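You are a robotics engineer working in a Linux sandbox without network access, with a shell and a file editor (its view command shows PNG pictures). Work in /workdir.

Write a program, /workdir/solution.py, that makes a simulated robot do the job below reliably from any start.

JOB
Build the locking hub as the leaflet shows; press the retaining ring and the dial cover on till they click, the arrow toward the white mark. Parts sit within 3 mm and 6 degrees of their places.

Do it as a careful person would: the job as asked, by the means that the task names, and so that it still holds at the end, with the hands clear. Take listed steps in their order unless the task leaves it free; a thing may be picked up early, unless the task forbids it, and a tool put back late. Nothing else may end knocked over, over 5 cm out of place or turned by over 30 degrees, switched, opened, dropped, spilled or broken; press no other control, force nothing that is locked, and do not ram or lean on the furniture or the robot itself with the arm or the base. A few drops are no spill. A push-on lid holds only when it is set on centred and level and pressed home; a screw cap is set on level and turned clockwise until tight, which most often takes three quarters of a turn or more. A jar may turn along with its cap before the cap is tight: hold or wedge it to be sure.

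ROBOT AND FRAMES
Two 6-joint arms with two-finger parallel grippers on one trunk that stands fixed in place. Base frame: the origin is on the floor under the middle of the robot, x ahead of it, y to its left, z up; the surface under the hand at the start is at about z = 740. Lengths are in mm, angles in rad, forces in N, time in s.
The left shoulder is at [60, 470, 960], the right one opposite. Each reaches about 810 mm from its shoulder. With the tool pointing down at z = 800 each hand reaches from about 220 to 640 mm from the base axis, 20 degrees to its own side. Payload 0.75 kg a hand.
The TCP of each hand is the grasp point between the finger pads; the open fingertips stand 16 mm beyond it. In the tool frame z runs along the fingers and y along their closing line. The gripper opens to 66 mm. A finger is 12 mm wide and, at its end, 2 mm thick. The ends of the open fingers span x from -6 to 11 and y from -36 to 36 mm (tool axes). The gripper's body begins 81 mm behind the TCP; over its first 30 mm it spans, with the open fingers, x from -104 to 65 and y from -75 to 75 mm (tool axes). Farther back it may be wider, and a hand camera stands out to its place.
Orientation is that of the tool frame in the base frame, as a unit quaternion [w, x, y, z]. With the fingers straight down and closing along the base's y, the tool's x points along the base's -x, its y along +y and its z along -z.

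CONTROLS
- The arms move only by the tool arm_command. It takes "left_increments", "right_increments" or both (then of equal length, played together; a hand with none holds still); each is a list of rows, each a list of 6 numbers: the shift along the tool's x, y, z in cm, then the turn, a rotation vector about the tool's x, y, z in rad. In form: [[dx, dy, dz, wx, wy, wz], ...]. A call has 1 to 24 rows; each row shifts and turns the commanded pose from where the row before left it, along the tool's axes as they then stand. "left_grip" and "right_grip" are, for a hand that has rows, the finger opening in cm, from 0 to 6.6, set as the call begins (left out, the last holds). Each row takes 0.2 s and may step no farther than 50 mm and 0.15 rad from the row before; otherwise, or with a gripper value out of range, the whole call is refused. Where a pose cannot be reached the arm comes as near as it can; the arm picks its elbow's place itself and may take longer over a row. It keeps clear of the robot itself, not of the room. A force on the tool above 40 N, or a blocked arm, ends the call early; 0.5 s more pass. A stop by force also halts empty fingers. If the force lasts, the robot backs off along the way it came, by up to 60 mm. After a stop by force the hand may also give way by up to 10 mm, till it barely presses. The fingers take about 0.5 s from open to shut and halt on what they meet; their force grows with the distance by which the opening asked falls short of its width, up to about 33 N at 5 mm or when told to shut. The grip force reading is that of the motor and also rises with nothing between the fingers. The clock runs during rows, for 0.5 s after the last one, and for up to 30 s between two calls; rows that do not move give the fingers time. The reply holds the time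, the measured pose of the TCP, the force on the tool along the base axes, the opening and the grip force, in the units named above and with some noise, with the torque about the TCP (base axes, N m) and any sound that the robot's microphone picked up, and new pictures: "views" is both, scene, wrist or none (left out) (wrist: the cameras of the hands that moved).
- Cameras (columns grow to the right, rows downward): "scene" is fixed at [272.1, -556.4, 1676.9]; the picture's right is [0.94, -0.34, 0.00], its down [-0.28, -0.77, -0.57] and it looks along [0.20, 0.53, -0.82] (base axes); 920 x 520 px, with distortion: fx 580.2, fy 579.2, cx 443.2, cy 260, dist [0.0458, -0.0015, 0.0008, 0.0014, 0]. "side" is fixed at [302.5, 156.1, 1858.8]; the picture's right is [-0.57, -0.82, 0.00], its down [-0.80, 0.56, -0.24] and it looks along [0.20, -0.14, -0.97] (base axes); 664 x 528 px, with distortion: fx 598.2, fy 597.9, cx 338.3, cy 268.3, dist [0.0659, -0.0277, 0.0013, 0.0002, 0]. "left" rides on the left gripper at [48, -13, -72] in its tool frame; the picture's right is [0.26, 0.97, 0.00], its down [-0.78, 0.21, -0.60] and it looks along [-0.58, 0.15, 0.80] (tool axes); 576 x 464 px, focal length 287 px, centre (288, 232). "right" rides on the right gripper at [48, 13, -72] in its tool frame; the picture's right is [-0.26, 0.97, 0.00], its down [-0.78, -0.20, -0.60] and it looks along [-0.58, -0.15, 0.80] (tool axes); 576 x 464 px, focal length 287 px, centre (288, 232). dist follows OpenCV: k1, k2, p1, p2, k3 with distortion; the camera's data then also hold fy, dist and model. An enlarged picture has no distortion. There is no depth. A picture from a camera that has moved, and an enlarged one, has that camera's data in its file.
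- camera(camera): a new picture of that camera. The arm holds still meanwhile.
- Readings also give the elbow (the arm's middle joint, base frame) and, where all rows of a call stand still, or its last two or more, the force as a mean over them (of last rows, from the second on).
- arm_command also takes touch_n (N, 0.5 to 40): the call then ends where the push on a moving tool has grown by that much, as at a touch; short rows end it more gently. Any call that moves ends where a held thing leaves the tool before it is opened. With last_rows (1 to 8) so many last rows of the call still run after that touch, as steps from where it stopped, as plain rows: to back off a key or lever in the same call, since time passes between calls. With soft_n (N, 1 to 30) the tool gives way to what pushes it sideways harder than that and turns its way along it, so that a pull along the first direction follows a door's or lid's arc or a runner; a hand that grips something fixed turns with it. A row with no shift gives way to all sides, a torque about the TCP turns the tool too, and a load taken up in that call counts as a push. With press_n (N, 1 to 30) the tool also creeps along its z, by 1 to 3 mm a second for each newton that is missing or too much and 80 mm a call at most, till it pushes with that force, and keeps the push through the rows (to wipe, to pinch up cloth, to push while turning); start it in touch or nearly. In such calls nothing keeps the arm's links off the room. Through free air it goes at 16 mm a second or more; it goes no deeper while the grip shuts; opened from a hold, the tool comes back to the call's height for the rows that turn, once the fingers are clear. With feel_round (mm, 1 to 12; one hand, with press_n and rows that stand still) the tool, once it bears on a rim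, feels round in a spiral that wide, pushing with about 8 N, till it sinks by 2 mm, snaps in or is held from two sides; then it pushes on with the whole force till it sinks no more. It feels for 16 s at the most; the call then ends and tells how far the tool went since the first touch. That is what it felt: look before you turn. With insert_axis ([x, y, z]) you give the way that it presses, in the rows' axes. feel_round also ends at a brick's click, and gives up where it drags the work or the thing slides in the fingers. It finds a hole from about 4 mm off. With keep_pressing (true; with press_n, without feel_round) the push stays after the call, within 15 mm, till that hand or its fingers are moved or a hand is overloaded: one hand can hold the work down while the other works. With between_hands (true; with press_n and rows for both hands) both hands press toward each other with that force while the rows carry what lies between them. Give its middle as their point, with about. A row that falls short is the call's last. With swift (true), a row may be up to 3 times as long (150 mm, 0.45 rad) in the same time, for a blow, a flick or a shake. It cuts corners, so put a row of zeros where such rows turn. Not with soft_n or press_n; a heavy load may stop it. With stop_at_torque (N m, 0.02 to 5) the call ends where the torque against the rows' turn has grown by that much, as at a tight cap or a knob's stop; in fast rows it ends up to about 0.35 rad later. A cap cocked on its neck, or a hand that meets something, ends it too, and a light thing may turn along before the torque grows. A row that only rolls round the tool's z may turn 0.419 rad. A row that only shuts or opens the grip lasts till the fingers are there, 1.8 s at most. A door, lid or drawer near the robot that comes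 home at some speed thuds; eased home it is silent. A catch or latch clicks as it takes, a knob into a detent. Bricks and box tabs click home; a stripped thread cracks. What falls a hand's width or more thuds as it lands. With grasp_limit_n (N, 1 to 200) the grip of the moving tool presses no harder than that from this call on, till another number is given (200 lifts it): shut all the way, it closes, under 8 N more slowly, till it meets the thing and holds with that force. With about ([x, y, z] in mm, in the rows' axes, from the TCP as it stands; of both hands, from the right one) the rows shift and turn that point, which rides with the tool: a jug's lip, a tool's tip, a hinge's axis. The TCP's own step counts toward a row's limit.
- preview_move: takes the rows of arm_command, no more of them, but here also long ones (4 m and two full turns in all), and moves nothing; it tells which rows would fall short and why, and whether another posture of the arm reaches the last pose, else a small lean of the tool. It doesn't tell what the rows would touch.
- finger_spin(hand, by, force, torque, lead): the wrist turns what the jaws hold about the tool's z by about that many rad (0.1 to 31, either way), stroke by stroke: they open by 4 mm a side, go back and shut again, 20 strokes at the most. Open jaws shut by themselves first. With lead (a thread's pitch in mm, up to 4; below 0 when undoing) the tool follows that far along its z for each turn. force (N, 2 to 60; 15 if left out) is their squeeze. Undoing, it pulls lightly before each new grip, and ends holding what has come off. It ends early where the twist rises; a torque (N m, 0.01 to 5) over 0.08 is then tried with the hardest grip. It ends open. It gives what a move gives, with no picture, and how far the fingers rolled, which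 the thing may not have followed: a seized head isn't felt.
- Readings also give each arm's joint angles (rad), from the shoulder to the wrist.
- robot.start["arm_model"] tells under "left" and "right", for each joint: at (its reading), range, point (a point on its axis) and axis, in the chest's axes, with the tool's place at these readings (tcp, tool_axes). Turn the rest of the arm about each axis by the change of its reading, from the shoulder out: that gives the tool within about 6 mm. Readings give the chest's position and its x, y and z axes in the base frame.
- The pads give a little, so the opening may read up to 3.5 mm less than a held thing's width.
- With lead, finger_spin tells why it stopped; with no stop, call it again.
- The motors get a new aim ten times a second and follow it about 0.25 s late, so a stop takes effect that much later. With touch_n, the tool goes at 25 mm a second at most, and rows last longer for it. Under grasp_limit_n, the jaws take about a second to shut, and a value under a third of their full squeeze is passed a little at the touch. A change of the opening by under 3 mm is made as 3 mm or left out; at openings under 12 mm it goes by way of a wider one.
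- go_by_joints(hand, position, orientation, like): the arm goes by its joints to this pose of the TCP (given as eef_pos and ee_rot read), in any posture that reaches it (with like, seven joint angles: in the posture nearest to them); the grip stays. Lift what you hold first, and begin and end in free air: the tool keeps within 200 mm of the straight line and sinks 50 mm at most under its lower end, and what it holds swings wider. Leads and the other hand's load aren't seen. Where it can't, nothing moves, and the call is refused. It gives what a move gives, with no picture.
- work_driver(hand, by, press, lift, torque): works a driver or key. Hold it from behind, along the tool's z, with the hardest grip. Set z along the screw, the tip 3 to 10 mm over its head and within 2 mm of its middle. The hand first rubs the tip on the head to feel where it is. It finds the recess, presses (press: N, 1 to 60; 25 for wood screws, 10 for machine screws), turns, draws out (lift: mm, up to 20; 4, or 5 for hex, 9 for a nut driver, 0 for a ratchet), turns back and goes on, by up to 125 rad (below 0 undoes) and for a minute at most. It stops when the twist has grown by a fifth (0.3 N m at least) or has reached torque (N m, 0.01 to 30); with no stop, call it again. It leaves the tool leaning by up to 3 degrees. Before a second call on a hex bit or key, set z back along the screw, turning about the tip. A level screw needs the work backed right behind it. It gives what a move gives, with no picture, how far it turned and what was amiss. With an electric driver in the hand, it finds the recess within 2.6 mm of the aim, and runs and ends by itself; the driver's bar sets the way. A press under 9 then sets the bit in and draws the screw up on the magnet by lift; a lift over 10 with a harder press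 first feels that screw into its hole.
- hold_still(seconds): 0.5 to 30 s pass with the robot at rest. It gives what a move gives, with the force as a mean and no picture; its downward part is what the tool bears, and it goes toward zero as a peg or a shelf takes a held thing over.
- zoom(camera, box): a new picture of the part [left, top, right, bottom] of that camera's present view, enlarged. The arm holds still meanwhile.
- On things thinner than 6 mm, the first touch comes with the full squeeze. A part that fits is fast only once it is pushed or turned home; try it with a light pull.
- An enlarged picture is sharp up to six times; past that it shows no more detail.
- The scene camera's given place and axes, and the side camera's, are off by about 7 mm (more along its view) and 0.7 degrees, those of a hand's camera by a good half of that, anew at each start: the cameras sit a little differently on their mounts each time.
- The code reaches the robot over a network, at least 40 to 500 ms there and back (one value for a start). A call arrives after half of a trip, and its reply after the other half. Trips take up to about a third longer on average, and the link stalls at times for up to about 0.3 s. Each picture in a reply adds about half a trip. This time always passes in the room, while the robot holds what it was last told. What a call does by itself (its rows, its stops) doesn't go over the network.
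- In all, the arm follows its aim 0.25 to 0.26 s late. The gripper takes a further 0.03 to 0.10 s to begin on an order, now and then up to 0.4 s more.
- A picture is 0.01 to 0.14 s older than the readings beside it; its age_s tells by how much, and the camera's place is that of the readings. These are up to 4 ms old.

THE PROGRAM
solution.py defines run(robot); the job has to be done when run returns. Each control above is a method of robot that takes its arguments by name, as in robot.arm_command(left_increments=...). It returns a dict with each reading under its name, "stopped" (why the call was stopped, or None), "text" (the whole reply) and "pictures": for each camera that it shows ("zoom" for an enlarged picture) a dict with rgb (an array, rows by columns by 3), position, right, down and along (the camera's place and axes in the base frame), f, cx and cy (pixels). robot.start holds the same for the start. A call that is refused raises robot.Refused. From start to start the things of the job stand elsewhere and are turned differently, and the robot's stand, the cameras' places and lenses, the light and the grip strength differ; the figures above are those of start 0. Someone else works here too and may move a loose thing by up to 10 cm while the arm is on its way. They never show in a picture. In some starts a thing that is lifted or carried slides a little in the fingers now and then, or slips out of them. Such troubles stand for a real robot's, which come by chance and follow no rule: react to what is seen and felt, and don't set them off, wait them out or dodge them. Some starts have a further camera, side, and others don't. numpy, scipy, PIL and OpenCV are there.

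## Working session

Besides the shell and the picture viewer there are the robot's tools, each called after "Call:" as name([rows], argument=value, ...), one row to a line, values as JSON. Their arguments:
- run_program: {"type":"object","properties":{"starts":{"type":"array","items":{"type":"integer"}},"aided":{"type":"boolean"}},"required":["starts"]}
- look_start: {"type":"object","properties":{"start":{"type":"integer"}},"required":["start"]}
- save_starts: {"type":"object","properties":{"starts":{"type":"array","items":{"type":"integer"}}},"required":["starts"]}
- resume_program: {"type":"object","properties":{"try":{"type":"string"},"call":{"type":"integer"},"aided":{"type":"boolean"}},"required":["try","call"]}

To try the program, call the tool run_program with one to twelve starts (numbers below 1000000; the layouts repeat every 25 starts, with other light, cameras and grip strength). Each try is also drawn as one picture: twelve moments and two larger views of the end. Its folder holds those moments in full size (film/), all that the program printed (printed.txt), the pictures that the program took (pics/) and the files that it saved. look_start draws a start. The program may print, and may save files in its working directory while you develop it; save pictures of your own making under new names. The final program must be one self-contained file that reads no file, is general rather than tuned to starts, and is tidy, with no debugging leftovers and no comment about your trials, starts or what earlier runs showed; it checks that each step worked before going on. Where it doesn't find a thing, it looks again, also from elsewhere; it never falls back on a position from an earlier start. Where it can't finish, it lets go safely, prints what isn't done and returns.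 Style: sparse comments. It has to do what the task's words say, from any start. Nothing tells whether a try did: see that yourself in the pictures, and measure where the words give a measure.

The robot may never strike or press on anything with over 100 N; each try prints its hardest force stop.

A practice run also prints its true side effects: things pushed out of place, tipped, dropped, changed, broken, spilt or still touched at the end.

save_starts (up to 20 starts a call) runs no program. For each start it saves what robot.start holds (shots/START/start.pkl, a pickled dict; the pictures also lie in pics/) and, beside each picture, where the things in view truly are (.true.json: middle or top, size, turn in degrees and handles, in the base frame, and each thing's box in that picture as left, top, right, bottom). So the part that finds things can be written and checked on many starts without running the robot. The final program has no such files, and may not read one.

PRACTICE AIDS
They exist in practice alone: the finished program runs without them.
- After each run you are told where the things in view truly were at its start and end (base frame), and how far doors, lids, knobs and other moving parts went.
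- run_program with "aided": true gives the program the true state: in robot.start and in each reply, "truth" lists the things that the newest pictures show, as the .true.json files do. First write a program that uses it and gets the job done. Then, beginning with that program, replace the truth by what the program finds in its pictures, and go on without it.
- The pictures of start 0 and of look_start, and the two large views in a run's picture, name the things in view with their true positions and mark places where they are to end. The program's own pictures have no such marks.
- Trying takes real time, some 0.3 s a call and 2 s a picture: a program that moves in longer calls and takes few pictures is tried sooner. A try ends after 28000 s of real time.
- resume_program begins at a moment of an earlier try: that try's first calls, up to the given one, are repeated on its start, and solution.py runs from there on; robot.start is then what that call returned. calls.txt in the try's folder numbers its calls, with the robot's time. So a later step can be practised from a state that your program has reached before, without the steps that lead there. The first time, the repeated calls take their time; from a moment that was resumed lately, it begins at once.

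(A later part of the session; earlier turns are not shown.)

Call:
run_program(starts=[1095,1096,1097,1098,1099,1100,1101,1102,1103,1104,1105,1106])

```text
start 1095: the program ran to its end; ended at 681 s after 511 calls; force stops 0; side effects: none; picture: runs/094_start1095/film.png
truly, at the start (base frame, mm): thrust washer middle [464.0, 204.0, 762.0], turned -110.0 degrees; drive gear middle [542.0, 101.0, 763.0], turned 62.0 degrees; return spring middle [456.0, -41.0, 752.0], turned 74.0 degrees; dial spring middle [684.0, -202.0, 746.0], turned -73.0 degrees; clutch ring middle [387.0, -323.0, 746.0], turned -67.0 degrees; cam cup middle [618.0, -324.0, 753.0], turned 147.0 degrees; retaining ring middle [433.0, 119.0, 762.0], turned -110.0 degrees; dial cover middle [723.0, -517.0, 766.0], turned 132.0 degrees; parts board middle [500.0, 142.0, 750.0], turned -110.0 degrees
truly, at the end (base frame, mm): thrust washer middle [559.0, -150.0, 797.0], turned -169.0 degrees; drive gear middle [560.0, -150.0, 812.0], turned 30.0 degrees; return spring middle [559.0, -150.0, 802.0], turned -3.0 degrees; dial spring middle [560.0, -150.0, 843.0], turned 14.0 degrees; clutch ring middle [559.0, -150.0, 815.0], turned -90.0 degrees; cam cup middle [560.0, -150.0, 834.0], turned 160.0 degrees; retaining ring middle [560.0, -150.0, 828.0], turned -165.0 degrees; dial cover middle [560.0, -150.0, 848.0], turned -91.0 degrees; parts board middle [500.0, 143.0, 750.0], turned -110.0 degrees

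start 1096: the program ran to its end; ended at 616 s after 439 calls; force stops 0; side effects: none; picture: runs/094_start1096/film.png
truly, at the start (base frame, mm): thrust washer middle [524.0, 119.0, 762.0], turned -87.0 degrees; drive gear middle [597.0, 255.0, 753.0], turned -153.0 degrees; return spring middle [289.0, -71.0, 747.0], turned 90.0 degrees; dial spring middle [421.0, 63.0, 746.0], turned -16.0 degrees; clutch ring middle [348.0, -253.0, 746.0], turned -82.0 degrees; cam cup middle [372.0, -360.0, 753.0], turned 6.0 degrees; retaining ring middle [529.0, 29.0, 762.0], turned -87.0 degrees; dial cover middle [706.0, -542.0, 766.0], turned -54.0 degrees; parts board middle [581.0, 77.0, 750.0], turned -87.0 degrees
truly, at the end (base frame, mm): thrust washer middle [560.0, -150.0, 797.0], turned -158.0 degrees; drive gear middle [560.0, -150.0, 812.0], turned 150.0 degrees; return spring middle [559.0, -150.0, 802.0], turned 61.0 degrees; dial spring middle [559.0, -151.0, 843.0], turned -30.0 degrees; clutch ring middle [560.0, -149.0, 815.0], turned -150.0 degrees; cam cup middle [559.0, -151.0, 834.0], turned 65.0 degrees; retaining ring middle [560.0, -150.0, 828.0], turned -133.0 degrees; dial cover middle [560.0, -150.0, 848.0], turned -90.0 degrees

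start 1097: the program ran to its end; ended at 677 s after 519 calls; force stops 0; side effects: none; picture: runs/094_start1097/film.png
truly, at the start (base frame, mm): thrust washer middle [549.0, 282.0, 762.0], turned -81.0 degrees; drive gear middle [336.0, 12.0, 753.0], turned -92.0 degrees; return spring middle [713.0, 281.0, 757.0], turned 64.0 degrees; dial spring middle [400.0, -115.0, 746.0], turned -136.0 degrees; clutch ring middle [542.0, -272.0, 746.0], turned -146.0 degrees; cam cup middle [548.0, -443.0, 753.0], turned -115.0 degrees; retaining ring middle [563.0, 193.0, 762.0], turned -81.0 degrees; dial cover middle [307.0, -150.0, 766.0], turned 178.0 degrees; parts board middle [610.0, 246.0, 750.0], turned -81.0 degrees
truly, at the end (base frame, mm): thrust washer middle [560.0, -50.0, 797.0], turned -120.0 degrees; drive gear middle [560.0, -50.0, 812.0], turned -90.0 degrees; return spring middle [561.0, -48.0, 802.0], turned 17.0 degrees; dial spring middle [560.0, -50.0, 843.0], turned -109.0 degrees; clutch ring middle [561.0, -50.0, 815.0], turned -150.0 degrees; cam cup middle [560.0, -50.0, 834.0], turned -40.0 degrees; retaining ring middle [560.0, -50.0, 828.0], turned -152.0 degrees; dial cover middle [560.0, -50.0, 848.0], turned -89.0 degrees; parts board middle [610.0, 246.0, 750.0], turned -81.0 degrees
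Trying again: the retaining ring is not in the fingers.

start 1098: the program ran to its end; ended at 662 s after 501 calls; force stops 1, the hardest at 40 N; side effects: none; picture: runs/094_start1098/film.png
truly, at the start (base frame, mm): thrust washer middle [463.0, 167.0, 762.0], turned -86.0 degrees; drive gear middle [699.0, 116.0, 753.0], turned -115.0 degrees; return spring middle [378.0, -42.0, 747.0], turned 2.0 degrees; dial spring middle [673.0, -346.0, 746.0], turned -165.0 degrees; clutch ring middle [368.0, -161.0, 746.0], turned -111.0 degrees; cam cup middle [430.0, -443.0, 753.0], turned 52.0 degrees; retaining ring middle [469.0, 77.0, 762.0], turned -86.0 degrees; dial cover middle [619.0, -477.0, 766.0], turned 40.0 degrees; parts board middle [521.0, 125.0, 750.0], turned -86.0 degrees
truly, at the end (base frame, mm): thrust washer middle [560.0, -150.0, 797.0], turned -166.0 degrees; drive gear middle [560.0, -150.0, 812.0], turned -90.0 degrees; return spring middle [561.0, -150.0, 802.0], turned -11.0 degrees; dial spring middle [559.0, -151.0, 843.0], turned -149.0 degrees; clutch ring middle [560.0, -149.0, 815.0], turned -90.0 degrees; cam cup middle [559.0, -151.0, 834.0], turned 97.0 degrees; retaining ring middle [560.0, -150.0, 828.0], turned -102.0 degrees; dial cover middle [560.0, -150.0, 848.0], turned -90.0 degrees
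Trying again: the retaining ring is not in the fingers.

start 1099: the program ran to its end; ended at 774 s after 624 calls; force stops 0; side effects: none; picture: runs/094_start1099/film.png
truly, at the start (base frame, mm): thrust washer middle [554.0, 168.0, 762.0], turned -83.0 degrees; drive gear middle [718.0, 142.0, 763.0], turned 70.0 degrees; return spring middle [326.0, -12.0, 747.0], turned 125.0 degrees; dial spring middle [379.0, -107.0, 746.0], turned -16.0 degrees; clutch ring middle [386.0, -303.0, 746.0], turned -173.0 degrees; cam cup middle [510.0, -412.0, 753.0], turned -78.0 degrees; retaining ring middle [564.0, 78.0, 762.0], turned -83.0 degrees; dial cover middle [675.0, -473.0, 766.0], turned 15.0 degrees; parts board middle [613.0, 129.0, 750.0], turned -83.0 degrees
truly, at the end (base frame, mm): thrust washer middle [560.0, -150.0, 797.0], turned -170.0 degrees; drive gear middle [560.0, -150.0, 812.0], turned 90.0 degrees; return spring middle [561.0, -150.0, 802.0], turned 91.0 degrees; dial spring middle [559.0, -151.0, 843.0], turned -34.0 degrees; clutch ring middle [560.0, -150.0, 815.0], turned -150.0 degrees; cam cup middle [559.0, -151.0, 834.0], turned -67.0 degrees; retaining ring middle [560.0, -150.0, 828.0], turned -164.0 degrees; dial cover middle [560.0, -150.0, 848.0], turned -90.0 degrees
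Trying again: the drive gear is not in the fingers.
Trying again: the drive gear is not where it was.
Trying again: the drive gear is not in the fingers.
Trying again: the drive gear is not in the fingers.

start 1100: the program ran to its end; ended at 645 s after 496 calls; force stops 0; side effects: none; picture: runs/094_start1100/film.png
truly, at the start (base frame, mm): thrust washer middle [539.0, 275.0, 762.0], turned -65.0 degrees; drive gear middle [576.0, 364.0, 759.0], turned -170.0 degrees; return spring middle [374.0, -4.0, 747.0], turned -129.0 degrees; dial spring middle [412.0, -87.0, 746.0], turned -127.0 degrees; clutch ring middle [498.0, -266.0, 746.0], turned 100.0 degrees; cam cup middle [380.0, -301.0, 753.0], turned -125.0 degrees; retaining ring middle [577.0, 193.0, 762.0], turned -65.0 degrees; dial cover middle [651.0, -325.0, 766.0], turned -162.0 degrees
truly, at the end (base frame, mm): thrust washer middle [560.0, -50.0, 797.0], turned -168.0 degrees; drive gear middle [560.0, -50.0, 812.0], turned 150.0 degrees; return spring middle [559.0, -50.0, 802.0], turned -143.0 degrees; dial spring middle [560.0, -49.0, 843.0], turned -142.0 degrees; clutch ring middle [560.0, -50.0, 815.0], turned 91.0 degrees; cam cup middle [561.0, -49.0, 834.0], turned -170.0 degrees; retaining ring middle [560.0, -50.0, 828.0], turned -167.0 degrees; dial cover middle [560.0, -50.0, 848.0], turned -90.0 degrees; parts board middle [608.0, 257.0, 750.0], turned -65.0 degrees

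start 1101: the program ran to its end; ended at 586 s after 487 calls; force stops 0; side effects: none; picture: runs/094_start1101/film.png
truly, at the start (base frame, mm): thrust washer middle [538.0, 194.0, 762.0], turned -122.0 degrees; drive gear middle [413.0, -60.0, 753.0], turned -6.0 degrees; return spring middle [602.0, 124.0, 757.0], turned -60.0 degrees; dial spring middle [414.0, -241.0, 746.0], turned -20.0 degrees; clutch ring middle [640.0, -363.0, 746.0], turned -23.0 degrees; cam cup middle [333.0, -391.0, 753.0], turned -8.0 degrees; retaining ring middle [491.0, 117.0, 762.0], turned -122.0 degrees; dial cover middle [617.0, -504.0, 766.0], turned 25.0 degrees; parts board middle [562.0, 127.0, 750.0], turned -122.0 degrees
truly, at the end (base frame, mm): thrust washer middle [560.0, -150.0, 797.0], turned -175.0 degrees; drive gear middle [560.0, -150.0, 812.0], turned -30.0 degrees; return spring middle [559.0, -150.0, 802.0], turned -85.0 degrees; dial spring middle [560.0, -151.0, 843.0], turned -28.0 degrees; clutch ring middle [560.0, -150.0, 815.0], turned -30.0 degrees; cam cup middle [560.0, -151.0, 834.0], turned -33.0 degrees; retaining ring middle [560.0, -150.0, 828.0], turned -145.0 degrees; dial cover middle [560.0, -150.0, 848.0], turned -91.0 degrees

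start 1102: the program ran to its end; ended at 188 s after 106 calls; force stops 0; side effects: none; picture: runs/094_start1102/film.png
truly, at the start (base frame, mm): thrust washer middle [486.0, 193.0, 762.0], turned -111.0 degrees; drive gear middle [638.0, 89.0, 759.0], turned -133.0 degrees; return spring middle [365.0, -49.0, 747.0], turned 149.0 degrees; dial spring middle [453.0, -337.0, 746.0], turned 101.0 degrees; clutch ring middle [590.0, -312.0, 746.0], turned -13.0 degrees; cam cup middle [355.0, -214.0, 753.0], turned 49.0 degrees; retaining ring middle [453.0, 109.0, 762.0], turned -111.0 degrees; dial cover middle [537.0, -441.0, 766.0], turned 73.0 degrees; parts board middle [521.0, 131.0, 750.0], turned -111.0 degrees
truly, at the end (base frame, mm): thrust washer middle [560.0, -150.0, 797.0], turned -175.0 degrees; drive gear middle [650.0, 5.0, 753.0], turned -132.0 degrees; return spring middle [365.0, -49.0, 747.0], turned 149.0 degrees; dial spring middle [453.0, -337.0, 746.0], turned 101.0 degrees; clutch ring middle [590.0, -312.0, 746.0], turned -13.0 degrees; cam cup middle [355.0, -214.0, 753.0], turned 49.0 degrees; retaining ring middle [453.0, 109.0, 762.0], turned -111.0 degrees; dial cover middle [537.0, -441.0, 766.0], turned 73.0 degrees; parts board middle [521.0, 131.0, 750.0], turned -111.0 degrees
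Trying again: the drive gear is not where it was.
Stopped: the drive gear is out of reach. Not fitted: drive gear, retaining ring, return spring, clutch ring, cam cup, dial spring, dial cover

start 1103: the program ran to its end; ended at 604 s after 461 calls; force stops 0; side effects: none; picture: runs/094_start1103/film.png
truly, at the start (base frame, mm): thrust washer middle [523.0, 71.0, 762.0], turned -83.0 degrees; drive gear middle [406.0, -128.0, 753.0], turned 116.0 degrees; return spring middle [353.0, 12.0, 747.0], turned -168.0 degrees; dial spring middle [523.0, -398.0, 746.0], turned 65.0 degrees; clutch ring middle [345.0, -238.0, 746.0], turned 179.0 degrees; cam cup middle [605.0, -485.0, 753.0], turned 164.0 degrees; retaining ring middle [534.0, -19.0, 762.0], turned -83.0 degrees; dial cover middle [405.0, -434.0, 766.0], turned -98.0 degrees; parts board middle [583.0, 33.0, 750.0], turned -83.0 degrees
truly, at the end (base frame, mm): thrust washer middle [560.0, -250.0, 797.0], turned -160.0 degrees; drive gear middle [560.0, -250.0, 812.0], turned 90.0 degrees; return spring middle [562.0, -250.0, 802.0], turned 148.0 degrees; dial spring middle [561.0, -250.0, 843.0], turned 82.0 degrees; clutch ring middle [560.0, -250.0, 815.0], turned 150.0 degrees; cam cup middle [561.0, -249.0, 834.0], turned -166.0 degrees; retaining ring middle [560.0, -250.0, 828.0], turned -78.0 degrees; dial cover middle [560.0, -250.0, 848.0], turned -90.0 degrees
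Trying again: the clutch ring is not in the fingers.

start 1104: the program ran to its end; ended at 795 s after 555 calls; force stops 0; side effects: none; picture: runs/094_start1104/film.png
truly, at the start (base frame, mm): thrust washer middle [505.0, 244.0, 762.0], turned -87.0 degrees; drive gear middle [378.0, 22.0, 753.0], turned -101.0 degrees; return spring middle [679.0, 237.0, 755.0], turned 79.0 degrees; dial spring middle [324.0, -343.0, 746.0], turned 118.0 degrees; clutch ring middle [522.0, -273.0, 746.0], turned -159.0 degrees; cam cup middle [328.0, -188.0, 753.0], turned 54.0 degrees; retaining ring middle [510.0, 155.0, 762.0], turned -87.0 degrees; dial cover middle [701.0, -312.0, 766.0], turned 91.0 degrees; parts board middle [563.0, 203.0, 750.0], turned -87.0 degrees
truly, at the end (base frame, mm): thrust washer middle [560.0, -50.0, 797.0], turned -160.0 degrees; drive gear middle [560.0, -50.0, 812.0], turned -150.0 degrees; return spring middle [559.0, -50.0, 802.0], turned -67.0 degrees; dial spring middle [559.0, -51.0, 843.0], turned 62.0 degrees; clutch ring middle [560.0, -50.0, 815.0], turned -150.0 degrees; cam cup middle [559.0, -51.0, 834.0], turned -2.0 degrees; retaining ring middle [560.0, -50.0, 828.0], turned -161.0 degrees; dial cover middle [560.0, -50.0, 848.0], turned -90.0 degrees; parts board middle [563.0, 204.0, 750.0], turned -87.0 degrees
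Trying again: the drive gear is not where it was.

start 1105: the program ran to its end; ended at 699 s after 470 calls; force stops 0; side effects: none; picture: runs/094_start1105/film.png
truly, at the start (base frame, mm): thrust washer middle [461.0, 218.0, 762.0], turned -65.0 degrees; drive gear middle [662.0, 199.0, 761.0], turned 129.0 degrees; return spring middle [355.0, 4.0, 747.0], turned -169.0 degrees; dial spring middle [368.0, -238.0, 746.0], turned 57.0 degrees; clutch ring middle [640.0, -336.0, 746.0], turned -153.0 degrees; cam cup middle [347.0, -129.0, 753.0], turned 129.0 degrees; retaining ring middle [499.0, 136.0, 762.0], turned -65.0 degrees; dial cover middle [456.0, -375.0, 766.0], turned 138.0 degrees; parts board middle [530.0, 200.0, 750.0], turned -65.0 degrees
truly, at the end (base frame, mm): thrust washer middle [560.0, -100.0, 797.0], turned -177.0 degrees; drive gear middle [560.0, -100.0, 812.0], turned 150.0 degrees; return spring middle [560.0, -100.0, 802.0], turned 162.0 degrees; dial spring middle [561.0, -100.0, 843.0], turned 103.0 degrees; clutch ring middle [560.0, -100.0, 815.0], turned -150.0 degrees; cam cup middle [560.0, -100.0, 834.0], turned 84.0 degrees; retaining ring middle [560.0, -100.0, 828.0], turned 167.0 degrees; dial cover middle [560.0, -100.0, 848.0], turned -90.0 degrees; parts board middle [530.0, 201.0, 750.0], turned -65.0 degrees

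start 1106: the program ran to its end; ended at 570 s after 440 calls; force stops 0; side effects: none; picture: runs/094_start1106/film.png
truly, at the start (base frame, mm): thrust washer middle [426.0, 168.0, 762.0], turned -84.0 degrees; drive gear middle [496.0, 215.0, 763.0], turned -9.0 degrees; return spring middle [404.0, -171.0, 747.0], turned -51.0 degrees; dial spring middle [500.0, -498.0, 746.0], turned 70.0 degrees; clutch ring middle [672.0, -354.0, 746.0], turned 54.0 degrees; cam cup middle [346.0, -330.0, 753.0], turned -74.0 degrees; retaining ring middle [436.0, 79.0, 762.0], turned -84.0 degrees; dial cover middle [508.0, -370.0, 766.0], turned -118.0 degrees; parts board middle [486.0, 129.0, 750.0], turned -84.0 degrees
truly, at the end (base frame, mm): thrust washer middle [560.0, -149.0, 797.0], turned -165.0 degrees; drive gear middle [560.0, -150.0, 812.0], turned -90.0 degrees; return spring middle [560.0, -149.0, 802.0], turned -69.0 degrees; dial spring middle [560.0, -151.0, 843.0], turned 96.0 degrees; clutch ring middle [560.0, -150.0, 815.0], turned 90.0 degrees; cam cup middle [560.0, -150.0, 834.0], turned -32.0 degrees; retaining ring middle [560.0, -150.0, 828.0], turned -118.0 degrees; dial cover middle [560.0, -150.0, 848.0], turned -89.0 degrees; parts board middle [486.0, 129.0, 750.0], turned -84.0 degrees
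Trying again: the return spring is not where it was.
```

```bash
cd /workdir && md5sum solution.py dev/final_c3153386.py && wc -l solution.py && python -m py_compile solution.py && echo compiled; grep -nE "truth|open\(|pickle|json|np\.load|imread|imwrite|\.save\(" solution.py; echo "--- comments"; grep -nE "#" solution.py | head -60; echo "--- prints"; grep -n "print(" solution.py; echo '--- imports'; grep -nE "^(import|from) " solution.py
```

```text
c3153386c116a3f895fe0ef7bc589879  solution.py
c3153386c116a3f895fe0ef7bc589879  dev/final_c3153386.py
1528 solution.py
compiled
--- comments
129:            longest = 48 if aim[2] > 0.62 and aim[4] > 0.5 else 12  # with a straight joint, speed reads as force
233:# Colours beside that of the table: log(red / green) and log(blue / green), and how much these vary.
759:        # A grasp is centred or straddles the wall; the clutch ring is too wide for the first kind.
953:                    # The stretched arm falls short of an outward shift.
1248:                # The cover will hide the hub, so that is measured first in the same posture.
--- prints
1481:                print(f'Trying again: the {part.name} is not home.')
1483:                print(f'Trying again: {trouble}.')
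1505:                print(f'While withdrawing: {trouble}.')
1527:        print(f'Stopped: {trouble}. Not fitted:', ', '.join(part.name for part in job.parts[len(job.done):]))
--- imports
2:from functools import lru_cache
4:import cv2
5:import numpy as np
6:from numpy.linalg import inv, norm
7:from scipy.spatial.transform import Rotation
```

```bash
cd /workdir && ls -dt */ | head; ls -t runs 2>/dev/null | head -14; tail -45 solution.py
```

```text
__pycache__/
runs/
dev/
shots/
pics/
start0/
094_start1104
094_start1099
094_start1100
094_start1097
094_start1095
094_start1098
094_start1105
094_start1101
094_start1103
094_start1096
094_start1106
094_start1102
093_start1064
093_start1089
        raise Failed(f'the {part.name} could not be fitted')

    def build(self):
        self.survey(self.fixed_views(), self.parts)
        if self.hub is None:
            self.survey(self.sweep(), self.parts)
        if self.hub is None:
            raise Failed('the hub and its white mark were not found')
        for part in self.parts[len(self.done):]:
            self.fit(part)
            self.done.append(part)

    def withdraw(self):
        """Sets down what is held and takes the hands away."""
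        for _ in range(3):
            try:
                self.recover()
                for hand in self.hands.values():
                    self.park(hand)
                return
            except (Again, self.robot.Refused) as trouble:
                print(f'While withdrawing: {trouble}.')


def whiteness(view, hub):
    """How much the white mark stands out on the hub's rim and side where this pose has it."""
    stripes = [[(r, 0, 0) for r in range(42, 48)]]
    if apply(inv(hub), view.eye)[0] > 60:
        stripes.append([(50, 0, -z) for z in range(3, 22, 2)])
    total = 0
    for stripe in stripes:
        colours = [view.colours(hub @ spin(angle), stripe) for angle in (0, 0.17, -0.17)]
        if min(map(len, colours)) > 2:
            middle, left, right = (np.median(c.min(1)) for c in colours)
            total += middle - max(left, right)
    return total


def run(robot):
    job = Job(robot)
    try:
        job.build()
    except (Failed, Again, robot.Refused) as trouble:
        print(f'Stopped: {trouble}. Not fitted:', ', '.join(part.name for part in job.parts[len(job.done):]))
    job.withdraw()
```

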